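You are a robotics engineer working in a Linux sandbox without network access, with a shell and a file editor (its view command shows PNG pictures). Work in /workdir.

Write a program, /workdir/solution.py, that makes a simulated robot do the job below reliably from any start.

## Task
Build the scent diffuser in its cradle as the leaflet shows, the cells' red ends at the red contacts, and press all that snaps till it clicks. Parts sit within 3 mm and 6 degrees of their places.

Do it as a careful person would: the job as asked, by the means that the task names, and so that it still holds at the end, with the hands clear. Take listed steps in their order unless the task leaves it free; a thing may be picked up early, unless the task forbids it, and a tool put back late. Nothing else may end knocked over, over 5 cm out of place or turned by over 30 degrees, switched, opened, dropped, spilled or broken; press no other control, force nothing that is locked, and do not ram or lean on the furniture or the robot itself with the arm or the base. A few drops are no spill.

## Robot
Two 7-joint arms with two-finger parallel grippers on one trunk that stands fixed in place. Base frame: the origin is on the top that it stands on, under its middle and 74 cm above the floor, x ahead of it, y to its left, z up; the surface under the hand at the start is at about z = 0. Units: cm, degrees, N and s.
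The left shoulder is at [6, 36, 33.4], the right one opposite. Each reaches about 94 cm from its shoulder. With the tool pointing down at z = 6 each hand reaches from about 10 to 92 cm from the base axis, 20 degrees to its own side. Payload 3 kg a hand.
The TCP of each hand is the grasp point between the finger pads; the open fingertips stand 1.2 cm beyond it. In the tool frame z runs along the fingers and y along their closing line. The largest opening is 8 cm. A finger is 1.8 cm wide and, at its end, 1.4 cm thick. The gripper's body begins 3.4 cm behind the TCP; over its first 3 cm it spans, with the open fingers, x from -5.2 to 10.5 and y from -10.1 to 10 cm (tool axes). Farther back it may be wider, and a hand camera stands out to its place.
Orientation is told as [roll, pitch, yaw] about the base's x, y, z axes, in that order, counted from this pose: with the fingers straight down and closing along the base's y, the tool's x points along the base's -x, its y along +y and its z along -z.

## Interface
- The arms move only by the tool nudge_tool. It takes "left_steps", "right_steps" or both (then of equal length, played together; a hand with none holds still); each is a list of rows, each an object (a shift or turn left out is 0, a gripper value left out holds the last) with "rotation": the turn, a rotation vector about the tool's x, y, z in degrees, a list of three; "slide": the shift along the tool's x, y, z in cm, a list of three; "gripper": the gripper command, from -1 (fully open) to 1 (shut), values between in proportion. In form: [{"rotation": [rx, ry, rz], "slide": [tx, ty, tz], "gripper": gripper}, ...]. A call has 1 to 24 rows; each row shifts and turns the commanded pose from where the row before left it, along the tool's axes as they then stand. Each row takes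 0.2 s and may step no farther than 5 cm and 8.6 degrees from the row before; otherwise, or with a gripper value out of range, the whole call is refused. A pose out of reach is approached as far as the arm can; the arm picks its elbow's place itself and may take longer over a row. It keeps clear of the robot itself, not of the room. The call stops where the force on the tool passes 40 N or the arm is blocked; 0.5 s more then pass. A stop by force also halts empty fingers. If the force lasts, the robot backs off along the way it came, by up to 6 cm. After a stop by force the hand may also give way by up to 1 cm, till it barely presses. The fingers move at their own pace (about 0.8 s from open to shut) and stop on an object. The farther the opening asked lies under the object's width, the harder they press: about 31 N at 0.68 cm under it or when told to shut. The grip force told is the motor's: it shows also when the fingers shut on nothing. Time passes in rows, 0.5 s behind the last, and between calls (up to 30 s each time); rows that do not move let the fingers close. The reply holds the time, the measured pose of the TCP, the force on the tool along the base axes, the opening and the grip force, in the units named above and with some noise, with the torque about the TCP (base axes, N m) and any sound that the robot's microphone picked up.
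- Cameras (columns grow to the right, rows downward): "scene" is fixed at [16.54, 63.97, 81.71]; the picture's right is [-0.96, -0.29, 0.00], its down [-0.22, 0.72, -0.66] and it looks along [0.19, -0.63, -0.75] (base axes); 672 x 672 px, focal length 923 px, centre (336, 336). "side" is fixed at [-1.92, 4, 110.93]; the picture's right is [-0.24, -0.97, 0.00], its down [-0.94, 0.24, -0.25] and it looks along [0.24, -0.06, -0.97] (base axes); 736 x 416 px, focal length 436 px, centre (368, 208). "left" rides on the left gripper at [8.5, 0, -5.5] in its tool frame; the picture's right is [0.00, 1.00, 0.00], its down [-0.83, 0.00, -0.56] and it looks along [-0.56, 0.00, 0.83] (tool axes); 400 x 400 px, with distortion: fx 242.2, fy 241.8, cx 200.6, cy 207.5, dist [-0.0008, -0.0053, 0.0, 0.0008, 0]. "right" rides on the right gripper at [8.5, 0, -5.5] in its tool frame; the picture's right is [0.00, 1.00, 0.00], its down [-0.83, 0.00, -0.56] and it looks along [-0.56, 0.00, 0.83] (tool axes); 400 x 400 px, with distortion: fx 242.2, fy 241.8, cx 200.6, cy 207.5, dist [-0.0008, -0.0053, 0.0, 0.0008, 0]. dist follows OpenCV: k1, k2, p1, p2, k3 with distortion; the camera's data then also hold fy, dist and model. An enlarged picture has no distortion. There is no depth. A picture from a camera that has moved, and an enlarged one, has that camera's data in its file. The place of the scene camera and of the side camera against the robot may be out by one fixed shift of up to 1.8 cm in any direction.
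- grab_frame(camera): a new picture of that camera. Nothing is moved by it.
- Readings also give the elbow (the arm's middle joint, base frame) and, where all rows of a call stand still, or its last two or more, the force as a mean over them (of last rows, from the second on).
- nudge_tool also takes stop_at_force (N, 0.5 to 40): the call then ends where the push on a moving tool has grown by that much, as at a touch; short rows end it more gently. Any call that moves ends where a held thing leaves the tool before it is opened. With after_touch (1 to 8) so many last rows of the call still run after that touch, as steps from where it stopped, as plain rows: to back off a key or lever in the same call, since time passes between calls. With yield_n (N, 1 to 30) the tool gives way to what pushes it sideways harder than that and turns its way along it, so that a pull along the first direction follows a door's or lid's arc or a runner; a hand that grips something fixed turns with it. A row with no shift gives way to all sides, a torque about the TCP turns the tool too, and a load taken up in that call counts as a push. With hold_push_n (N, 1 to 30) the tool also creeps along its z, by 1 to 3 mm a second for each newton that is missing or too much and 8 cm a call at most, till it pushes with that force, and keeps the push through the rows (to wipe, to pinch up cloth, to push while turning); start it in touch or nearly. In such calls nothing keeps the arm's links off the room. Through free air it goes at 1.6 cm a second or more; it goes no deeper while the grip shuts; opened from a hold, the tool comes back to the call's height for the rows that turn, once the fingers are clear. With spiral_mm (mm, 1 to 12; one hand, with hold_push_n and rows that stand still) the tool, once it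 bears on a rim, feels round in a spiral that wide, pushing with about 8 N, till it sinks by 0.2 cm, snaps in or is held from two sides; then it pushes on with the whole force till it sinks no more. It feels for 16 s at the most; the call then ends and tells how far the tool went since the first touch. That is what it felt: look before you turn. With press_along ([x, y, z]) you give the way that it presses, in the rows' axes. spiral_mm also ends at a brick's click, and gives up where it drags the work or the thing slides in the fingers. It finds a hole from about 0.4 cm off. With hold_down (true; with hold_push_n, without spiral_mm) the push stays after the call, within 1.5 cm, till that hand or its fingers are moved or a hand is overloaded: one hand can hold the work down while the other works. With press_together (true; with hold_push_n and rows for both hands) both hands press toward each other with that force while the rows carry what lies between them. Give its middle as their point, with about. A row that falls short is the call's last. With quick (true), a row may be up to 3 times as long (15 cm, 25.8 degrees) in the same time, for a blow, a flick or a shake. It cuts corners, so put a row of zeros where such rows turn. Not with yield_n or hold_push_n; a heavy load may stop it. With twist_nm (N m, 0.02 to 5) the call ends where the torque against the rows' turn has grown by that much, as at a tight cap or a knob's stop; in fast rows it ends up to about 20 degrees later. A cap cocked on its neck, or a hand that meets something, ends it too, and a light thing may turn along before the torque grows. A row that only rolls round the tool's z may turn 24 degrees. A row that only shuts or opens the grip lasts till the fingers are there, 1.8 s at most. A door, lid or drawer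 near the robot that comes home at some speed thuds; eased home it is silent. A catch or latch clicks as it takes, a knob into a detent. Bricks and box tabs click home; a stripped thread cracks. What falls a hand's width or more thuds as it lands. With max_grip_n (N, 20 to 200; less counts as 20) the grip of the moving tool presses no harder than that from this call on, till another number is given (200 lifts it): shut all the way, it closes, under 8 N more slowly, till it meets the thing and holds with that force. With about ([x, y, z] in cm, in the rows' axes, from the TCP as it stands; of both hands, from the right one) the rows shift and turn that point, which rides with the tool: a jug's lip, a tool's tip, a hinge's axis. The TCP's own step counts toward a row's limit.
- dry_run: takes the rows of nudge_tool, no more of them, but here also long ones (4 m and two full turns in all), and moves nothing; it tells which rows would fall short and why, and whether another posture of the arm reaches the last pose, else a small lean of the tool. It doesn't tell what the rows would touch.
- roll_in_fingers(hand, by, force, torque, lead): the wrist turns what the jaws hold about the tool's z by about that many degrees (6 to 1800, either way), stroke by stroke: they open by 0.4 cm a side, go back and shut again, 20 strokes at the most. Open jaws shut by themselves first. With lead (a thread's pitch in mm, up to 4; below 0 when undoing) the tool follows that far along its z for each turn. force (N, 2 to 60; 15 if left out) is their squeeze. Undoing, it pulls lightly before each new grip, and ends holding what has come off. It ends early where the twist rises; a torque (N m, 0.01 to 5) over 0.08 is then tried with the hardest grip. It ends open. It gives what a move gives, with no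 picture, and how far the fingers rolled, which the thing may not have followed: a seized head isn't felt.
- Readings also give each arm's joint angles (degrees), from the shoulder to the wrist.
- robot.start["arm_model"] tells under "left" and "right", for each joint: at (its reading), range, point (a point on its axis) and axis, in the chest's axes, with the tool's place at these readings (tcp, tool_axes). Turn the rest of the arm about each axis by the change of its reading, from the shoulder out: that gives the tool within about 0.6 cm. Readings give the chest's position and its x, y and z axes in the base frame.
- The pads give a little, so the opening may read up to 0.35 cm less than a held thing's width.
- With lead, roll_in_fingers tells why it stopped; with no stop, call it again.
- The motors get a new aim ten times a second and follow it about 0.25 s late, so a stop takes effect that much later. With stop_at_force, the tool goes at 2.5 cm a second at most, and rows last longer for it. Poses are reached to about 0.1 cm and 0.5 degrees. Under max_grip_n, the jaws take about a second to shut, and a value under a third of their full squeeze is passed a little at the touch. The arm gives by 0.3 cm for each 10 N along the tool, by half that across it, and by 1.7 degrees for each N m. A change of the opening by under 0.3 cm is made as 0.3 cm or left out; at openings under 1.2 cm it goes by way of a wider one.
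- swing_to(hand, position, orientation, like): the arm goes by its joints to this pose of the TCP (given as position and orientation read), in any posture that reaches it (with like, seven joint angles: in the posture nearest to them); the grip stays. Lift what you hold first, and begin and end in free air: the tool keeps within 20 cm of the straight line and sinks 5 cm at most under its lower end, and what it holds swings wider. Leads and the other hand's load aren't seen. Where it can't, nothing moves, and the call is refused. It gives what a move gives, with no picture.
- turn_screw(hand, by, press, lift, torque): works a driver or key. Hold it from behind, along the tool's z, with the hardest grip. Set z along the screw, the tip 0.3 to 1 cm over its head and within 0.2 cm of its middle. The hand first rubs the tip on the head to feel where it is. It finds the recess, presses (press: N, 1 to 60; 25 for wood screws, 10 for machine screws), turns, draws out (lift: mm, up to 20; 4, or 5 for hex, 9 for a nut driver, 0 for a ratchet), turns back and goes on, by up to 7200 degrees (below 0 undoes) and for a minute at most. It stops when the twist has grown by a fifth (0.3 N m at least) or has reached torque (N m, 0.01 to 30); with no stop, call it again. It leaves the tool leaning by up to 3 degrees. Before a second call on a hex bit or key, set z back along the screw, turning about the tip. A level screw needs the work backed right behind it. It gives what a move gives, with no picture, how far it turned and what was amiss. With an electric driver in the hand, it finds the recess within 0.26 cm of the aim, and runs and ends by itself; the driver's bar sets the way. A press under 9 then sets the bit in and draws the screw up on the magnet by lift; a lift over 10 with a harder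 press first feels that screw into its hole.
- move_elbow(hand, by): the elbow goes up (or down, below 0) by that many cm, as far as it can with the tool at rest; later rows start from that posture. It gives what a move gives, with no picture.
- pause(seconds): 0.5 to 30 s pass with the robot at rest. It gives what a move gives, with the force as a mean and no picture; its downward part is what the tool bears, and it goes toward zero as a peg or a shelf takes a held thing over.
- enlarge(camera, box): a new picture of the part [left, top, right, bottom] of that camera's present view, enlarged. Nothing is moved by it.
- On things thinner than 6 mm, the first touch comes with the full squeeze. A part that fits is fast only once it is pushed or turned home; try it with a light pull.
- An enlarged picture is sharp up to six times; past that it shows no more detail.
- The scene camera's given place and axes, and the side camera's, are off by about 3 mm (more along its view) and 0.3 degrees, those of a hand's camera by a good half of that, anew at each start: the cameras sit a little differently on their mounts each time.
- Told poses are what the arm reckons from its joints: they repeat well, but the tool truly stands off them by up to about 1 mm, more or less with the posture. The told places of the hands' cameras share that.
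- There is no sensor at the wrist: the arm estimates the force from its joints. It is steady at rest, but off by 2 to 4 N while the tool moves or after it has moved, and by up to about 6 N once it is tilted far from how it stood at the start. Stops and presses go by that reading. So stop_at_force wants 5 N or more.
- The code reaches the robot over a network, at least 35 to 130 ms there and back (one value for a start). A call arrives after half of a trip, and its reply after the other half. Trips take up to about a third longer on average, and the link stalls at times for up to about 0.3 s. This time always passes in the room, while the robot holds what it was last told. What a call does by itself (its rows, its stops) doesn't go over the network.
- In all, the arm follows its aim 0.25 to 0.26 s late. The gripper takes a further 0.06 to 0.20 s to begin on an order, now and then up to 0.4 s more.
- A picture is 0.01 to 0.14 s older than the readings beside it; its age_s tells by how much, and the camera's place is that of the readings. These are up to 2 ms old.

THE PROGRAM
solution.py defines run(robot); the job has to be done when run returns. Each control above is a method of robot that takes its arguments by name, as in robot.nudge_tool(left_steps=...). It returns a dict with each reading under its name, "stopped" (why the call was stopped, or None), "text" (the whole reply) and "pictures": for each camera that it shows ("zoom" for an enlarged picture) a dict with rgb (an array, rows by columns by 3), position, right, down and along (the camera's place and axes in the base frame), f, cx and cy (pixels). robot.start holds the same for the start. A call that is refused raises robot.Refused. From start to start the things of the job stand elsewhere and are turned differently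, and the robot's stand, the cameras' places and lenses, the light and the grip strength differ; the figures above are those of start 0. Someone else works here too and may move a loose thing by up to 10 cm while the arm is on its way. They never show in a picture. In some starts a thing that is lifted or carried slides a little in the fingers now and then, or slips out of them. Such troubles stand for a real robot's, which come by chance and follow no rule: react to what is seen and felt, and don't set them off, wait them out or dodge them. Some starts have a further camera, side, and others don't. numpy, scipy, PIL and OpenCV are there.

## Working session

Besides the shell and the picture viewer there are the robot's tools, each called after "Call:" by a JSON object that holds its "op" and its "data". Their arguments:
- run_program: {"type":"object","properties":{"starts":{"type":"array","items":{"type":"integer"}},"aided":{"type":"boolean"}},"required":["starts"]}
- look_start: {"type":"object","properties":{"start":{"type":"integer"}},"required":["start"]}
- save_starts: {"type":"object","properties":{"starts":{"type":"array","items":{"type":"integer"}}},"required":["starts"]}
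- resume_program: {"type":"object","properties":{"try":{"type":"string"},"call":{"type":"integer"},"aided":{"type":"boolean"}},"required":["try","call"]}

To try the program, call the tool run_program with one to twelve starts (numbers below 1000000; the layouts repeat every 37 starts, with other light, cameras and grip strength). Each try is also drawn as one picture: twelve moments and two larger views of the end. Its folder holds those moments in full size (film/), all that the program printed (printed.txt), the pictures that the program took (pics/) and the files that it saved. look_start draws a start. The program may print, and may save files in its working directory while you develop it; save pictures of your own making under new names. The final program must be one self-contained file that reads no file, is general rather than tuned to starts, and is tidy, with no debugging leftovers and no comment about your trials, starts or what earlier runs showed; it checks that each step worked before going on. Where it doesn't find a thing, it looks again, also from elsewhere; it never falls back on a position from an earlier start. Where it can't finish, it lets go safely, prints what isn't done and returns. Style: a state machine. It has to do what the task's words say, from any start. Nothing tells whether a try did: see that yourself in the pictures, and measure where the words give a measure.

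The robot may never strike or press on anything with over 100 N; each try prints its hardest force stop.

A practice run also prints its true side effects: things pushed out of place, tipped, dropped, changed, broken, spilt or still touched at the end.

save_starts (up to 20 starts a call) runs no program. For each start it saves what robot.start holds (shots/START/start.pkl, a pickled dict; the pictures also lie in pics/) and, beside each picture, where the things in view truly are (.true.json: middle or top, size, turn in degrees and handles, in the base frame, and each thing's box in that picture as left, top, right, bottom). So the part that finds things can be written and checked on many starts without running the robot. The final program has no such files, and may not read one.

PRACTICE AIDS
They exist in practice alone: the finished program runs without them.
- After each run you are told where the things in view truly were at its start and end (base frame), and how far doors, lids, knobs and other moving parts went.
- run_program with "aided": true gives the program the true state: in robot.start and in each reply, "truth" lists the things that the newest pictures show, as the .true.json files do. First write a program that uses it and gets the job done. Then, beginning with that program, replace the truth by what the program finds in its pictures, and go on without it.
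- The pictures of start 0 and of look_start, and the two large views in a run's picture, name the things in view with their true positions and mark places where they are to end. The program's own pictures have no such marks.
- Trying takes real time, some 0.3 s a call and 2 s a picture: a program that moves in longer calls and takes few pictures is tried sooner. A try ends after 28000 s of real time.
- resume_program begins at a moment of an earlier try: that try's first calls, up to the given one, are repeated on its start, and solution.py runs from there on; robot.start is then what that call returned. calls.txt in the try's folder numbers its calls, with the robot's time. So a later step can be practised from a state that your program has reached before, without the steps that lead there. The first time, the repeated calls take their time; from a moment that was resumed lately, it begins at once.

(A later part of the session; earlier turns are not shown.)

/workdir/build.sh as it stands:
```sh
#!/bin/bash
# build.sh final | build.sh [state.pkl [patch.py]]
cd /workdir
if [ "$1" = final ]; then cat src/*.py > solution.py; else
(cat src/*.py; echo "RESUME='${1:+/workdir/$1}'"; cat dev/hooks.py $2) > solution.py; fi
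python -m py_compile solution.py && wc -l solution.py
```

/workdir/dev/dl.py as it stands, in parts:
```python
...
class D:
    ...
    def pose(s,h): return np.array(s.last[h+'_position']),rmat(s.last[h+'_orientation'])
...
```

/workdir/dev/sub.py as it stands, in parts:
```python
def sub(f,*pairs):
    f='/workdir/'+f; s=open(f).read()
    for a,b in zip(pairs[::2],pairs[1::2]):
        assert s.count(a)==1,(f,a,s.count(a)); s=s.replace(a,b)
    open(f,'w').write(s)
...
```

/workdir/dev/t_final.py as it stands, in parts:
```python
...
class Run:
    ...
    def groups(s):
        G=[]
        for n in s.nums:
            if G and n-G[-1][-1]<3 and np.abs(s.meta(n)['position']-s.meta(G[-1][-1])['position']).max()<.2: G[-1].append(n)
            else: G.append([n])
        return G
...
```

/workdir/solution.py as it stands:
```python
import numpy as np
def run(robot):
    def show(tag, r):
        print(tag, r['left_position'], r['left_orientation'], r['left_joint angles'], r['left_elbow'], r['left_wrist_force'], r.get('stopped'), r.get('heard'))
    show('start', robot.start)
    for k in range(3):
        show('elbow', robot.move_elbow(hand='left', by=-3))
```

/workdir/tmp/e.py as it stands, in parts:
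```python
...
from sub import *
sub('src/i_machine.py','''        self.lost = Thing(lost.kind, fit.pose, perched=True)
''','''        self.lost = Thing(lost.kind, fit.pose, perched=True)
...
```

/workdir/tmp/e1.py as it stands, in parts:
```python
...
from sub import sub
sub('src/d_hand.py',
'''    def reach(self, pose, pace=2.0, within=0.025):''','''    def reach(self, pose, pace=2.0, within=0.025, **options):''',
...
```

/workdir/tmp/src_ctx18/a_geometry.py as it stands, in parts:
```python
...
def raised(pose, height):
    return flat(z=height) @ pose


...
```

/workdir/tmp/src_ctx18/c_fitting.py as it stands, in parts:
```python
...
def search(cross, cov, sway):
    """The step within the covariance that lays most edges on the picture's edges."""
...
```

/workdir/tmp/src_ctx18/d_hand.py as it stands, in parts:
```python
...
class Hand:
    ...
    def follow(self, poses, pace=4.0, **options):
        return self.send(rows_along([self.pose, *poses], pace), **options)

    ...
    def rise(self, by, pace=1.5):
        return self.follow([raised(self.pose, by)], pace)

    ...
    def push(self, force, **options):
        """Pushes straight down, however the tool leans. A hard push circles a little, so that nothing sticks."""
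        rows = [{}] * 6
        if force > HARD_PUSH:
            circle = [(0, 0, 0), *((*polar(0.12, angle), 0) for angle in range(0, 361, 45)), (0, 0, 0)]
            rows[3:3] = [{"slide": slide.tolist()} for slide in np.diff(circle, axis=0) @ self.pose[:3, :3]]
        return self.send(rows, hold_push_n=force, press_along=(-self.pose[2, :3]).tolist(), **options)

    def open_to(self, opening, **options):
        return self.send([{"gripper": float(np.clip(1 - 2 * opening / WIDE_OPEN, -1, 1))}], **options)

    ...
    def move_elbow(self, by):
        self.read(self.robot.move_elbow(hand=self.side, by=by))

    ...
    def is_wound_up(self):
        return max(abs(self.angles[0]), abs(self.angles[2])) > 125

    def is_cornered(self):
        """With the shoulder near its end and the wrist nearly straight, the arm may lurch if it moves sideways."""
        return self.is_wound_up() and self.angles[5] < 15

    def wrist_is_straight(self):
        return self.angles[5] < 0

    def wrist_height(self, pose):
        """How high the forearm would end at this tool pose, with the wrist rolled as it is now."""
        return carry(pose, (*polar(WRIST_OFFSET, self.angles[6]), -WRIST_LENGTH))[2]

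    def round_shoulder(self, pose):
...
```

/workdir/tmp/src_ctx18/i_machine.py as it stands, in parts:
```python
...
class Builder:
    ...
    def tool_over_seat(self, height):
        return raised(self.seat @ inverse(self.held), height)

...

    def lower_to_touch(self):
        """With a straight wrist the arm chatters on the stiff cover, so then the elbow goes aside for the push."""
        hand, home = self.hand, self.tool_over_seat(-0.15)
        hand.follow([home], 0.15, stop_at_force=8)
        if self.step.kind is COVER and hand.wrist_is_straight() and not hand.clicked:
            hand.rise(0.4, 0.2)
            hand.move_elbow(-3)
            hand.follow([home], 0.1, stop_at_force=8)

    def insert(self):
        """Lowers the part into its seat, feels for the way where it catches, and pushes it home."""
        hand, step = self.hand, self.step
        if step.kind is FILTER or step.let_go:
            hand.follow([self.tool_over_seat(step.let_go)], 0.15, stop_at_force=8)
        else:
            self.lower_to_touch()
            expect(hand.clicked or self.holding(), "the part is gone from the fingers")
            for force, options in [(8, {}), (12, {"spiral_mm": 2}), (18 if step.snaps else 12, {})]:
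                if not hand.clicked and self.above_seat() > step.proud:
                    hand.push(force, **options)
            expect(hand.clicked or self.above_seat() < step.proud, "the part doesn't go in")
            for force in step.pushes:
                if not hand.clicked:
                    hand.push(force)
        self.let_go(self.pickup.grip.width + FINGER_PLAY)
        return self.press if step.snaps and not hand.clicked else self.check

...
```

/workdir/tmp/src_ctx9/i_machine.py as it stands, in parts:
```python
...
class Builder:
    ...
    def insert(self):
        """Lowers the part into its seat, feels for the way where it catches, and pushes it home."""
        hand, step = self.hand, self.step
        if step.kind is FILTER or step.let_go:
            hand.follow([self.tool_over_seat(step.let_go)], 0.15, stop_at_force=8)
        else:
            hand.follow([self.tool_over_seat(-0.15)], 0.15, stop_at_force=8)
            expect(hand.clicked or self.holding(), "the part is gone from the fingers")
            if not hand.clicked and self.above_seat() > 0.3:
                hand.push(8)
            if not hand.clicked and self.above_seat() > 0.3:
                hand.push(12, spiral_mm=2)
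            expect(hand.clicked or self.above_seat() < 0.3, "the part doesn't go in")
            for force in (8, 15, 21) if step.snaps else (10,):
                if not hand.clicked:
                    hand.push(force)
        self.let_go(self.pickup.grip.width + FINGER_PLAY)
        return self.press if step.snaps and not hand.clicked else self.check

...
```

```bash
cd /workdir; cat dev/p_sing.py; echo ------; cat dev/t_sing.py; echo ------; cat dev/p_cover.py; echo -----; grep -n "COVER" src/e_kit.py; grep -n -A32 "^class Step" src/e_kit.py; grep -n -A22 "^LEAFLET" src/e_kit.py; ls runs/080_start7024/state_*; cat tmp/plan_all_ctx18.txt
```

```text
def patch(b):
    G['state']='x'; h=b.hand=b.hands[1]; r=h.robot
    def say(tag):
        R=h.reply; log(tag,h.pose[:3,3],'F',np.array(R['right_wrist_force']),'T',np.array(R['right_wrist_torque']),h.opening,str(R['stopped'])[:100])
    p0=h.pose; say('start')
    for k in range(8):
        h.follow([raised(p0,-.06*(k+1))],.03); s=h.reply['stopped']; h.rest(); say(f'down {k} {s}')
        if s: break
    h.follow([raised(p0,2.5)],1); say('up'); h.push(10,3); say('air push'); log(h.reply['text'][:900])
    h.follow([raised(p0,0)],.3); say('back')
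    cv2.imwrite('v_hand.png',r.grab_frame(camera='right')['pictures']['right']['rgb'][...,::-1])
    sc=r.grab_frame(camera='scene')['pictures']['scene']; cv2.imwrite('v_scene.png',sc['rgb'][...,::-1])
    cv2.imwrite('v_left.png',r.grab_frame(camera='left')['pictures']['left']['rgb'][...,::-1])
    h.push(4,6); say('push 4'); h.push(6,6); say('push 6'); log(h.reply['text'][:900])
    def stop(): pass
    return stop
------
from tr import *
import re
D=pickle.load(open(sorted(glob.glob('/workdir/runs/039_start88/state_*.pkl'))[0],'rb')); M=D['start']['arm_model']
def jac(side,q):
    m=M[side]; T=np.eye(4); A=[];Pn=[]
    for at,p,a,qq in zip(m['at'],m['point'],m['axis'],q):
        p,a=np.array(p,float),np.array(a,float); A.append(T[:3,:3]@a); Pn.append(carry(T,p)); R=turn(a*(qq-at)); T=T@frame(p-R@p,R)
    tcp=carry(T,m['tcp']); return np.array([np.r_[np.cross(a,tcp-p)/100,a*.2] for a,p in zip(A,Pn)]).T,tcp
if __name__=='__main__':
    print(M['right']['range'])
    rows=[]
    for f in sorted(glob.glob('/workdir/runs/03[0-9]*/log.txt')):
        L=open(f).read().split('\n'); side=None
        for i,l in enumerate(L):
            if l.startswith('  plan '): side=l.split()[2]; nm=l.split()[1]
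            if l.startswith('  carry cost') and 'seat' in l:
                q=eval(l[l.index('['):]); J,_=jac(side,q); s=np.linalg.svd(J)[1][-1]; seg=[]
                for k in L[i+1:]:
                    if k.startswith(('==','  plan','  carry')): break
                    seg.append(k)
                lat=[np.hypot(*np.array(m.group(1).split(),float)[:2]) for k in seg if 'push' in k for m in [re.search(r'F\[([^]]*)\]',k)] if m]
                flag=' '.join(sorted({w for k in seg for w in ('passed','go in','push 12','push 24','push 30') if w in k}))
                rows.append((s,q[5],max(lat,default=0),f[14:-8],nm,side[0],q,flag))
    rows.sort(); print(len(rows))
    for r in rows[:22]: print(f'{r[0]:.3f} lat{r[2]:4.1f}',r[3].replace('start',''),r[4],r[5],np.round(r[6]).astype(int).tolist(),r[7])
    S=np.array([r[:3] for r in rows]); print(np.percentile(S[:,0],[5,10,25,50,75]).round(3),np.percentile(S[:,1],[5,10,25,50,75]))
    print('flagged'); 
    for r in rows[22:]:
        if 'passed' in r[7] or 'go in' in r[7] or r[2]>7: print(f'{r[0]:.3f} lat{r[2]:4.1f}',r[3].replace('start',''),r[4],r[5],np.round(r[6]).astype(int).tolist(),r[7])
------
def patch(b):
    real=b.check; n=len(b.todo); low=b.lower_to_touch
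    def lower_to_touch():
        G['trace']=True; low(); G['trace']=False
    b.lower_to_touch=lower_to_touch
    def check():
        nxt=real()
        return b.finish if len(b.todo)<=n-2 else nxt
    b.check=check
-----
93:COVER = Kind("cover", cover_shape(), "white", 360, grips((0, 0, 2.4), 5.8, ALONG, (0, -5, 5)),
131:    Step(COVER, (0, 0, 0.8), 3.9, straddle=3.6),
142:CRADLE_FLOOR, COVER_TOP = 0.6, 2.9
112:class Step:
113-    kind: Kind
114-    seat: tuple           # in the chassis' frame
115-    depth: float          # how far the part goes in
116-    snaps: bool = True
117-    pushes: tuple = (8, 15, 21, 24, 28)   # the forces that are tried while the fingers hold it
118-    proud: float = 0.3    # how far above the seat it may rest before it is pushed home
119-    straddle: float = 0   # the opening at which the fingertips bear on the part
120-    let_go: float = 0     # how far above the seat it is let go, where the fingers have no room to take it home
121-
122-
123-LEAFLET = [
124-    Step(CHASSIS, (0, 0, 0), 0.7, snaps=False, let_go=0.15),
125-    Step(FAN, (TURRET_X, 0, 1.4), 1.6, snaps=False, pushes=(10,)),
126-    Step(RETAINER, (TURRET_X + 1.6, 1.6, 2.4), 0.6),
127-    Step(RETAINER, (TURRET_X - 1.6, -1.6, 2.4), 0.6),
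128-    Step(BOARD, (0, 0, 1.9), 0.7, snaps=False, pushes=(10,)),
129-    Step(CELL, (-5.6, 1.1, 1.5), 1.4, proud=0.7),
130-    Step(CELL, (-5.6, -1.1, 1.5), 1.4, let_go=1.05),
131-    Step(COVER, (0, 0, 0.8), 3.9, straddle=3.6),
132-    Step(HATCH, (-5.6, 0, 3.3), 0.5),
133-    Step(RED_CAP, (1.1, -1.3, 3.9), 0.8),
134-    Step(GREEN_CAP, (-1.1, -1.3, 3.9), 0.8),
135-    Step(KNOB, (0, 0.8, 3.9), 0.9),
136-    Step(FILTER, (TURRET_X, 0, 3.7), 0.5, snaps=False),
137-    Step(CUP, (TURRET_X, 0, 3.7), 0.9, straddle=3.6),
138-    Step(BUNDLE, (TURRET_X, 0, 4.88), 2.3, snaps=False, pushes=(10,)),
139-    Step(SLEEVE, (TURRET_X, 0, 5.6), 6.1, straddle=4.2),
140-    Step(VENT_CAP, (TURRET_X, 0, 11.83), 0.7),
141-]
142-CRADLE_FLOOR, COVER_TOP = 0.6, 2.9
143-
144-# The sleeve's ends look alike, but the vent cap snaps into only one: the cap is tried lightly on the standing sleeve.
123:LEAFLET = [
124-    Step(CHASSIS, (0, 0, 0), 0.7, snaps=False, let_go=0.15),
125-    Step(FAN, (TURRET_X, 0, 1.4), 1.6, snaps=False, pushes=(10,)),
126-    Step(RETAINER, (TURRET_X + 1.6, 1.6, 2.4), 0.6),
127-    Step(RETAINER, (TURRET_X - 1.6, -1.6, 2.4), 0.6),
128-    Step(BOARD, (0, 0, 1.9), 0.7, snaps=False, pushes=(10,)),
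129-    Step(CELL, (-5.6, 1.1, 1.5), 1.4, proud=0.7),
130-    Step(CELL, (-5.6, -1.1, 1.5), 1.4, let_go=1.05),
131-    Step(COVER, (0, 0, 0.8), 3.9, straddle=3.6),
132-    Step(HATCH, (-5.6, 0, 3.3), 0.5),
133-    Step(RED_CAP, (1.1, -1.3, 3.9), 0.8),
134-    Step(GREEN_CAP, (-1.1, -1.3, 3.9), 0.8),
135-    Step(KNOB, (0, 0.8, 3.9), 0.9),
136-    Step(FILTER, (TURRET_X, 0, 3.7), 0.5, snaps=False),
137-    Step(CUP, (TURRET_X, 0, 3.7), 0.9, straddle=3.6),
138-    Step(BUNDLE, (TURRET_X, 0, 4.88), 2.3, snaps=False, pushes=(10,)),
139-    Step(SLEEVE, (TURRET_X, 0, 5.6), 6.1, straddle=4.2),
140-    Step(VENT_CAP, (TURRET_X, 0, 11.83), 0.7),
141-]
142-CRADLE_FLOOR, COVER_TOP = 0.6, 2.9
143-
144-# The sleeve's ends look alike, but the vent cap snaps into only one: the cap is tried lightly on the standing sleeve.
145-TRIAL = Step(VENT_CAP, (0, 0, 6.1), 0.7)
runs/080_start7024/state_1066.pkl
runs/080_start7024/state_112.pkl
runs/080_start7024/state_1136.pkl
runs/080_start7024/state_1176.pkl
runs/080_start7024/state_1274.pkl
runs/080_start7024/state_1317.pkl
runs/080_start7024/state_1360.pkl
runs/080_start7024/state_1452.pkl
runs/080_start7024/state_1517.pkl
runs/080_start7024/state_1582.pkl
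runs/080_start7024/state_174.pkl
runs/080_start7024/state_224.pkl
runs/080_start7024/state_277.pkl
runs/080_start7024/state_339.pkl
runs/080_start7024/state_403.pkl
runs/080_start7024/state_491.pkl
runs/080_start7024/state_51.pkl
runs/080_start7024/state_530.pkl
runs/080_start7024/state_602.pkl
runs/080_start7024/state_673.pkl
runs/080_start7024/state_734.pkl
runs/080_start7024/state_779.pkl
runs/080_start7024/state_821.pkl
runs/080_start7024/state_871.pkl
runs/080_start7024/state_930.pkl
runs/080_start7024/state_988.pkl
37 []
3034 (30,-6) 20s 
112 (30,-46) 18s cap:r6/30dn-2,0,0>2
2000 (25,4) 36s 
7033 (30,-46) 27s hatc:r7/30dn-2,8,0>2
3001 (30,-6) 16s 
3039 (30,-36) 17s 
117 (30,-16) 23s 
7000 (30,-6) 16s 
3005 (30,14) 16s 
83 (30,-6) 20s 
7003 (29,-26) 44s cap:l10/15dn2,0,0.3~,l0>1
85 (30,-6) 18s 
123 (29,14) 19s 
7006 (30,4) 17s 
2012 (29,-6) 16s 
89 (30,-6) 23s 
7009 (25,-1) 31s 
91 (30,-6) 29s 
92 (29,4) 20s 
```

```bash
cd /workdir; cat > dev/p_chat.py <<'EOF'
def run(robot):
    class H(Hand):
        def __init__(s):
            s.robot,s.side,s.clicked,s.dropped=robot,'left',False,False; s.read(robot.start)
        def read(s,r): s.r=r; return Hand.read(s,r)
    h=H()
    def say(tag): r=h.r; print(tag,h.pose[:3,3].round(2),np.round(h.angles).astype(int),'F',r['left_wrist_force'],'T',r['left_wrist_torque'],h.opening,str(r.get('stopped'))[:70],r.get('heard'))
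    home=raised(h.pose,-.7)
    h.follow([home],.1,stop_at_force=8); say('touch'); p=h.pose
    h.open_to(6.5); say('open'); h.rise(3); say('up'); h.open_to(3.6)
    h.follow([raised(p,1)],.3,stop_at_force=8); say('tips')
    for f in (10,18,24,30):
        if not h.clicked: h.push(f); say(f'push {f}')
    for f in (24,30): h.push(f); say(f'again {f}')
    h.rise(3); say('up')
EOF
cat src/*.py dev/p_chat.py > solution.py
```

```text
(no output)
```

Call:
{"op": "resume_program", "data": {"try": "080_start7024", "call": 667}}

```text
start 7024: the program ran to its end; ended at 656 s after 8 calls; force stops 0; side effects: none; picture: runs/089_start7024/film.png
truly, at the start (base frame, cm): diffuser chassis middle [27.7, 34.0, 1.6], turned -74.0 degrees; small fan middle [21.9, 13.8, 0.5], turned 125.0 degrees; circuit board middle [39.5, 47.9, 1.4], turned -51.0 degrees; filter pad middle [38.4, 15.9, 0.5], turned 110.0 degrees; scented tube bundle middle [28.7, -28.3, 3.4], turned 55.0 degrees; fan retainer middle [36.7, 20.8, 0.5], turned -20.0 degrees; fan retainer middle [43.9, 30.2, 0.5], turned 44.0 degrees; battery cell middle [38.2, 27.3, 0.7], turned -48.0 degrees; battery cell middle [45.7, 40.2, 0.7], turned -93.0 degrees; diffuser cover middle [11.0, -15.9, 1.7], turned -57.0 degrees; battery hatch middle [58.4, 37.5, 0.8], turned -113.0 degrees; speed knob middle [45.6, 34.1, 0.8], turned -95.0 degrees; green key cap middle [41.9, 2.3, 0.6], turned -162.0 degrees; red key cap middle [43.7, 10.3, 0.6], turned -34.0 degrees; turret cup middle [50.0, -20.5, 1.7], turned 175.0 degrees; clear sleeve middle [40.6, -27.2, 2.8], turned -139.0 degrees
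truly, at the end (base frame, cm): diffuser chassis middle [29.5, 9.0, 2.2], turned -90.0 degrees; small fan middle [29.5, 3.5, 2.6], turned 180.0 degrees; circuit board middle [29.4, 9.1, 4.0], turned -89.0 degrees; filter pad middle [38.4, 15.9, 0.5], turned 110.0 degrees; scented tube bundle middle [28.7, -28.3, 3.4], turned 55.0 degrees; battery cell middle [30.5, 14.6, 2.9], turned -90.0 degrees; battery cell middle [28.4, 14.6, 2.9], turned -90.0 degrees; diffuser cover middle [29.5, 9.0, 3.2], turned -90.0 degrees; battery hatch middle [58.4, 37.5, 0.8], turned -113.0 degrees; speed knob middle [45.6, 34.1, 0.8], turned -95.0 degrees; green key cap middle [41.9, 2.3, 0.6], turned -162.0 degrees; red key cap middle [43.7, 10.3, 0.6], turned -34.0 degrees; turret cup middle [50.0, -20.5, 1.7], turned 175.0 degrees; clear sleeve middle [40.6, -27.2, 2.8], turned -139.0 degrees; vent cap middle [37.2, -5.6, 1.0], turned 17.0 degrees; leaflet middle [67.1, 11.0, 13.3], turned -89.0 degrees
touch [29.48  9.02  4.13] [ -10   34   63  157   71  -20 -116] F [-1.3, -0.7, 4.0] T [0.07, -0.14, 0.18] 5.77 stopped in row 7 (left hand): the force on the tool changed by as much None
open [29.47  9.02  4.12] [ -10   34   63  157   70  -20 -116] F [-1.5, -0.9, 3.8] T [0.07, -0.2, 0.19] 6.47 None None
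up [29.5   8.92  7.1 ] [   6   13   51  159   79   -1 -114] F [-0.4, -3.3, 1.8] T [0.19, 0.06, 0.13] 6.47 None None
tips [29.5   9.01  5.87] [   3   20   54  154   93   -6 -131] F [-1.4, -1.0, 2.6] T [-0.02, -0.16, 0.08] 3.6 stopped in row 6 (left hand): the force on the tool changed by as much snap
again 24 [29.46  9.    5.77] [   6   20   50  153   98   -6 -135] F [1.1, -0.2, 25.5] T [-0.11, 0.07, 0.11] 3.6 None None
again 30 [29.46  9.    5.76] [   7   19   50  153   98   -6 -136] F [1.3, -1.0, 32.7] T [-0.08, 0.13, 0.09] 3.6 None None
up [29.4   8.96  8.35] [   7    8   50  161   74    3 -107] F [-0.4, -1.0, 0.1] T [0.08, 0.08, 0.1] 3.6 None None
```

```bash
cd /workdir; python - <<'EOF'
import glob,re
for f in sorted(glob.glob('runs/*/log.txt')):
    step='';q='';n=0
    for l in open(f):
        if l.startswith('== step'): step=l.strip()[3:40]
        if l.startswith('  carry cost'): q=l[l.rindex('['):].strip()
        if 'passed its limit' in l and n<2:
            n+=1; m=re.search(r'# (\d+) (push \d+)?.*limit at (\d+)',l); print(f[5:-8],step,m.groups(),q)
EOF
```

```text
033_start100 step 11 speed knob call 806 t 788 rea ('1313', None, '47') [63.7, 16.4, -15.7, 168.5, -41.0, 40.1, -1.0]
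033_start100 step 11 speed knob call 806 t 788 rea ('1314', None, '58') [63.7, 16.4, -15.7, 168.5, -41.0, 40.1, -1.0]
033_start105 step 7 cover call 480 t 445 real 573 ('539', 'push 8', '56') [-13.8, 13.1, 47.2, 151.0, 16.4, 12.4, -74.2]
039_start88 step 0 chassis call 0 t 0 real 0 ('103', 'push 10', '86') [19.1, 21.1, 22.0, 144.6, 38.3, 6.7, -88.6]
039_start88 step 0 chassis call 0 t 0 real 0 ('104', None, '92') [19.1, 21.1, 22.0, 144.6, 38.3, 6.7, -88.6]
041_start88  ('4', 'push 10', '86') Traceback (most recent call last):
  File "<stdin>", line 8, in <module>
AttributeError: 'NoneType' object has no attribute 'groups'
```

```bash
cd /workdir; python - <<'EOF'
import glob,re
for f in sorted(glob.glob('runs/*/log.txt')):
    step='';q='';n=0
    for l in open(f):
        if l.startswith('== step'): step=l.strip()[3:40]
        if l.startswith('  carry cost'): q=l[l.rindex('['):].strip()
        if 'passed its limit' in l and n<1:
            n+=1; m=re.search(r'# (\d+) (push \d+)?.*limit at (\d+)',l); print(f[5:-8],step,m and m.groups(),q)
EOF
grep -n -A14 "== step 7" runs/033_start105/log.txt | cut -c1-190;  cat tmp/plan_all_ctx18.txt | tail -n +21
```

```text
033_start100 step 11 speed knob call 806 t 788 rea ('1313', None, '47') [63.7, 16.4, -15.7, 168.5, -41.0, 40.1, -1.0]
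033_start105 step 7 cover call 480 t 445 real 573 ('539', 'push 8', '56') [-13.8, 13.1, 47.2, 151.0, 16.4, 12.4, -74.2]
039_start88 step 0 chassis call 0 t 0 real 0 ('103', 'push 10', '86') [19.1, 21.1, 22.0, 144.6, 38.3, 6.7, -88.6]
041_start88  ('4', 'push 10', '86') 
042_start88  ('9', None, '60') 
043_start88 step 0 chassis call 0 t 0 real 0 ('105', None, '40') [21.2, 20.7, 20.0, 144.3, 40.0, 7.7, -89.5]
045_start123 step 14 tube bundle call 1134 t 1203  ('1712', None, '65') [23.6, -13.9, 28.6, 161.8, 13.6, 31.5, -103.2]
045_start139 step 3 fan retainer call 232 t 224 re ('241', None, '40') [32.4, 11.4, 22.7, 156.2, -20.5, 12.9, -90.2]
046_start142 step 7 cover call 782 t 866 real 1325 ('837', 'push 15', '44') [-13.2, 12.9, 47.3, 150.9, 21.0, 12.5, -77.6]
052_start2030 step 7 cover call 534 t 550 real 591 ('596', 'push 15', '54') [19.0, 2.7, 14.9, 158.4, 21.9, 15.9, -77.0]
060_start3016 step 15 clear sleeve call 1412 t 1515 ('1675', None, '52') [-14.2, 40.0, -11.5, 107.0, 31.9, 77.8, 14.5]
061_start3039 step 3 fan retainer call 376 t 445 re ('510', None, '47') [-14.8, -0.8, 4.0, 167.3, 2.9, 42.8, 1.9]
067_start4024 step 3 fan retainer call 262 t 246 re ('279', None, '56') [71.7, 10.3, -10.4, 156.2, 8.8, 13.8, -112.3]
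080_start7024 step 7 cover call 602 t 567 real 820 ('670', 'push 15', '54') [-19.2, 14.5, 51.6, 151.6, 11.9, 11.6, -70.8]
080_start7027 step 4 circuit board call 337 t 328 r ('375', None, '106') [-151.8, -23.8, 137.7, 160.5, -14.9, -5.4, 80.9]
081_start7027 step 4 circuit board call 0 t 0 real  ('39', None, '86') [-151.8, -23.5, 137.8, 160.7, -14.5, -5.7, 80.6]
084_start7027 step 4 circuit board call 0 t 0 real  ('43', None, '81') [-151.0, -23.8, 137.1, 160.5, -14.9, -5.2, 81.3]
100:== step 7 cover call 480 t 445 real 573
101-  plan cover left cost 1.2 at [ 11.16 -15.92   2.6 ] yaw -58 lean 16 final True call 480
102-    049_cover_approach_at s0.65 n601 p4 d[-0.09 -0.1  -0.06 -0.09 -0.02  0.13]
103-    050_cover_carry_held s0.67 n473 p4 d[-0.01 -0.03 -0.02  0.05 -0.11  0.02]
104-  carry cost 2.2 seat [-13.8, 13.1, 47.2, 151.0, 16.4, 12.4, -74.2]
105-    051_cover_align_held s0.67 n465 p4 d[ 0.01  0.06  0.03 -0.03 -0.04 -0.09]
106-    052_cover_align_work s0.57 n363 p5 d[ 0.05 -0.1   0.08 -0.11 -0.32 -0.74]
107-    053_cover_align_held s0.67 n462 p4 d[ 0.02  0.   -0.05  0.06  0.1   0.09]
108-     # 538  row 5 (left hand): touch  F[-2.4  0.   0.1] w5.77 off[-0.07 -0.03  0.12]
109-     # 539 push 8 row 6 (left hand): the force on the tool passed its limit at 56 N (the readings are from after the stop) {'heard': 'snap'} F[ 0.9 -4.3 -0.4] w5.77 off[-0.18 -0.05 -0.08
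110-    054_cover_check_check s0.67 n565 p4 d[-0.18 -0.05 -0.03 -0.13  0.1   0.22]
111-    TRUE cover [-0.  -0.2  2.6] y1 t0 clicked
112-== step 8 battery hatch call 546 t 514 real 659
113-  plan hatch left cost 0.2 at [58.63 37.46  2.14] yaw -23 lean 8 final True call 546
114-    055_hatch_approach_at s0.56 n361 p4 d[-0.15 -0.01 -0.04 -0.05 -0.16  0.28]
7012 (29,-6) 14s 
2018 (29,-36) 12s chas:EARLY-fan-r3/46d~,l1>2
1020 (30,14) 28s cell:WAYEARLY-cup-l0~,l0~,r0>1
7015 (30,4) 20s 
6054 (30,4) 22s 
135 (30,4) 20s 
7018 (30,4) 21s 
```

```bash
cd /workdir; cat dev/sub.py; python - <<'EOF'
import sys; sys.path.insert(0,'dev')
from sub import *
sub('src/i_machine.py','''    def lower_to_touch(self):
        """With a straight wrist the arm chatters on the stiff cover, so then the elbow goes aside for the push."""
        hand, home = self.hand, self.tool_over_seat(-0.15)
        hand.follow([home], 0.15, stop_at_force=8)
        if self.step.kind is COVER and hand.wrist_is_straight() and not hand.clicked:
            hand.rise(0.4, 0.2)
            hand.move_elbow(-3)
            hand.follow([home], 0.1, stop_at_force=8)

''','',
'''            self.lower_to_touch()
''','''            hand.follow([self.tool_over_seat(-0.15)], 0.15, stop_at_force=8)
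''',
'''            for force in step.pushes:
                if not hand.clicked:
''','''            chatters = step.kind is COVER and hand.wrist_is_straight()   # unless it pushes with the bare fingertips
            for force in step.pushes:
                if not (hand.clicked or chatters):
''')
sub('src/d_hand.py','''    def is_cornered(self):
        """With the shoulder near its end and the wrist nearly straight, the arm may lurch if it moves sideways."""
        return self.is_wound_up() and self.angles[5] < 15

    def wrist_is_straight(self):
        return self.angles[5] < 0
''','''    def wrist_is_straight(self):
        return self.angles[5] < 15

    def is_cornered(self):
        """With the shoulder near its end and the wrist nearly straight, the arm may lurch if it moves sideways."""
        return self.is_wound_up() and self.wrist_is_straight()
''')
EOF
cat dev/p_trace.py; cat dev/tr.sh; ls runs/052_start2030/state_5* runs/046_start142/state_7*; ./build.sh runs/080_start7024/state_602.pkl,runs/052_start2030/state_534.pkl dev/p_trace.py
```

```text
def sub(f,*pairs):
    f='/workdir/'+f; s=open(f).read()
    for a,b in zip(pairs[::2],pairs[1::2]):
        assert s.count(a)==1,(f,a,s.count(a)); s=s.replace(a,b)
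    open(f,'w').write(s)
def between(f,a,b):
    s=open('/workdir/'+f).read(); i=s.index(a); return s[i:s.index(b,i)]
def patch(b):
    G['trace']=1; n=len(b.todo); plan=b.plan
    def plan_():
        return b.finish if len(b.todo)<n else plan()
    plan_.__name__='plan'; b.plan=plan_
#!/bin/bash
grep -v "^    [0-9][0-9][0-9]_" /workdir/runs/$1/log.txt | sed -E 's/ +/ /g; s/the force on the tool passed its//; s/\(the readings.*stop\)//; s/; another.*//; s/nudge //' | cut -c1-150 | grep -v " reach "
runs/046_start142/state_707.pkl
runs/046_start142/state_782.pkl
runs/052_start2030/state_51.pkl
runs/052_start2030/state_534.pkl
runs/052_start2030/state_599.pkl
2583 solution.py
```

Call:
{"op": "resume_program", "data": {"try": "080_start7024", "call": 602, "aided": true}}

```text
start 7024: the program ran to its end; ended at 650 s after 69 calls; force stops 0; side effects: none; picture: runs/090_start7024/film.png
truly, at the start (base frame, cm): diffuser chassis middle [27.7, 34.0, 1.6], turned -74.0 degrees; small fan middle [21.9, 13.8, 0.5], turned 125.0 degrees; circuit board middle [39.5, 47.9, 1.4], turned -51.0 degrees; filter pad middle [38.4, 15.9, 0.5], turned 110.0 degrees; scented tube bundle middle [28.7, -28.3, 3.4], turned 55.0 degrees; fan retainer middle [36.7, 20.8, 0.5], turned -20.0 degrees; fan retainer middle [43.9, 30.2, 0.5], turned 44.0 degrees; battery cell middle [38.2, 27.3, 0.7], turned -48.0 degrees; battery cell middle [45.7, 40.2, 0.7], turned -93.0 degrees; diffuser cover middle [11.0, -15.9, 1.7], turned -57.0 degrees; battery hatch middle [58.4, 37.5, 0.8], turned -113.0 degrees; speed knob middle [45.6, 34.1, 0.8], turned -95.0 degrees; green key cap middle [41.9, 2.3, 0.6], turned -162.0 degrees; red key cap middle [43.7,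 10.3, 0.6], turned -34.0 degrees; turret cup middle [50.0, -20.5, 1.7], turned 175.0 degrees; clear sleeve middle [40.6, -27.2, 2.8], turned -139.0 degrees
truly, at the end (base frame, cm): diffuser chassis middle [29.5, 9.0, 2.2], turned -90.0 degrees; small fan middle [29.5, 3.5, 2.6], turned 180.0 degrees; circuit board middle [29.5, 9.1, 4.0], turned -89.0 degrees; filter pad middle [38.4, 15.9, 0.5], turned 110.0 degrees; scented tube bundle middle [28.7, -28.3, 3.4], turned 55.0 degrees; fan retainer middle [31.1, 1.9, 3.6], turned 9.0 degrees; battery cell middle [30.6, 14.6, 2.9], turned -90.0 degrees; battery cell middle [28.4, 14.6, 2.9], turned -90.0 degrees; diffuser cover middle [29.5, 9.0, 3.2], turned -90.0 degrees; battery hatch middle [58.4, 37.5, 0.8], turned -113.0 degrees; speed knob middle [45.6, 34.1, 0.8], turned -95.0 degrees; green key cap middle [41.9, 2.3, 0.6], turned -162.0 degrees; red key cap middle [43.7, 10.3, 0.6], turned -34.0 degrees; turret cup middle [50.0, -20.5, 1.7], turned 175.0 degrees; clear sleeve middle [40.6, -27.2, 2.8], turned -139.0 degrees; vent cap middle [37.2, -5.6, 1.0], turned 17.0 degrees
Not done: battery hatch, red key cap, green key cap, speed knob, filter pad, turret cup, tube bundle, clear sleeve, vent cap
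```

Call:
{"op": "resume_program", "data": {"try": "052_start2030", "call": 534, "aided": true}}

```text
start 2030: the program ran to its end; ended at 650 s after 81 calls; force stops 0; side effects: none; picture: runs/091_start2030/film.png
truly, at the start (base frame, cm): diffuser chassis middle [28.4, 30.7, 1.6], turned -165.0 degrees; small fan middle [63.6, 36.1, 0.5], turned -93.0 degrees; circuit board middle [40.4, 46.6, 1.4], turned -41.0 degrees; filter pad middle [13.6, 8.1, 0.5], turned 104.0 degrees; scented tube bundle middle [41.4, -19.2, 3.4], turned 67.0 degrees; fan retainer middle [24.7, 40.0, 0.5], turned -17.0 degrees; fan retainer middle [57.0, 39.4, 0.5], turned -18.0 degrees; battery cell middle [40.4, 30.1, 0.7], turned -102.0 degrees; battery cell middle [50.0, 33.8, 0.7], turned -1.0 degrees; diffuser cover middle [14.9, -16.9, 1.7], turned 180.0 degrees; battery hatch middle [50.9, 38.8, 0.8], turned -93.0 degrees; speed knob middle [39.6, 14.0, 0.8], turned -133.0 degrees; green key cap middle [25.4, 1.5, 0.6], turned -73.0 degrees; red key cap middle [50.6, -10.2, 0.6], turned 54.0 degrees; turret cup middle [47.1, 20.3, 1.7], turned -39.0 degrees; clear sleeve middle [53.2, -25.0, 2.8], turned 149.0 degrees
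truly, at the end (base frame, cm): diffuser chassis middle [29.4, 14.1, 2.2], turned -90.0 degrees; small fan middle [29.4, 8.6, 2.6], turned -90.0 degrees; circuit board middle [29.4, 14.1, 4.0], turned -90.0 degrees; filter pad middle [13.6, 8.1, 0.5], turned 104.0 degrees; scented tube bundle middle [41.4, -19.2, 3.4], turned 67.0 degrees; fan retainer middle [31.0, 7.0, 3.6], turned -169.0 degrees; battery cell middle [30.5, 19.7, 2.9], turned -90.0 degrees; battery cell middle [28.3, 19.7, 2.9], turned -91.0 degrees; diffuser cover middle [29.4, 14.1, 3.2], turned -90.0 degrees; battery hatch middle [50.9, 38.8, 0.8], turned -93.0 degrees; speed knob middle [39.6, 14.0, 0.8], turned -133.0 degrees; green key cap middle [25.4, 1.5, 0.6], turned -73.0 degrees; red key cap middle [50.6, -10.2, 0.6], turned 54.0 degrees; turret cup middle [47.1, 20.3, 1.7], turned -39.0 degrees; clear sleeve middle [53.2, -25.0, 2.8], turned 149.0 degrees; vent cap middle [43.5, 2.7, 1.0], turned 3.0 degrees
Not done: battery hatch, red key cap, green key cap, speed knob, filter pad, turret cup, tube bundle, clear sleeve, vent cap
```

```bash
cd /workdir; for r in 090_start7024 091_start2030; do dev/tr.sh $r | grep -E "insert|press|#|TRUE|!!" ; echo; done; tail -n +28 tmp/plan_all_ctx18.txt
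```

```text
 > 59 insert [29.51 9.03 4.67] [ 0 -16 -90] [ -6 26 58 162 54 -14 -97]
 # 60 row 5 (left hand): touch {'heard': 'snap'} F[-0.7 -1.9 -0.2] w5.77 off[ 0. -0.06 -0. ]
 > 60 insert [29.5 8.97 4.02] [ 0 -16 -90] [ -5 28 57 162 53 -16 -97]
 TRUE cover [ 0.01 -0.04 2.6 ] y0 t0 clicked

 > 59 insert [29.51 13.99 4.4 ] [ 0 -8 -90] [ 28 14 27 161 78 -2 -114]
 # 60 row 5 (left hand): touch F[ 3. -2. 10.1] w5.8 off[-0.07 0.04 0.11]
 > 60 insert [29.41 14.06 3.98] [ 0 -8 -90] [ 26 15 28 160 80 -2 -117]
 > 64 press [29.42 14.08 7.93] [ 1 -8 -90] [ 34 2 19 168 54 5 -91]
 # 69 row 7 (left hand): touch F[0.9 0.1 2.9] w3.61 z4.46
 > 69 press [29.51 13.22 5.83] [ 0 -8 -90] [ 30 9 24 164 63 1 -99]
 # 70 push 10 F[ 0.9 -0.3 10.2] w3.61 z4.43
 > 70 press [29.5 13.23 5.8 ] [ 0 -8 -90] [ 30 9 25 164 64 1 -100]
 # 71 push 18 {'heard': 'snap'} F[ 1.2 -0.6 18. ] w3.61 z4.33
 > 71 press [29.5 13.18 5.7 ] [ 0 -8 -90] [ 29 10 25 164 65 1 -100]
 TRUE cover [-0.06 -0.1 2.6 ] y-0 t0 clicked

1025 (30,-36) 26s 
138 (24,-1) 26s 
7021 (25,9) 57s reta:l5/8dn-3,0,0BRUSH[60. 35.]>2
103 (29,14) 25s 
141 (25,-1) 22s 
7024 (30,9) 16s 
2030 (29,14) 23s 
107 (30,-6) 21s 
7027 (30,4) 31s 
109 (29,4) 22s 
110 (29,-26) 19s 
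```

```bash
cd /workdir; ./build.sh final && awk 'length>120' solution.py | wc -l && cp solution.py tmp/solution_final_092.py && (python -m pyflakes solution.py 2>&1 | head)
```

```text
2429 solution.py
0
python3.13: No module named pyflakes
```

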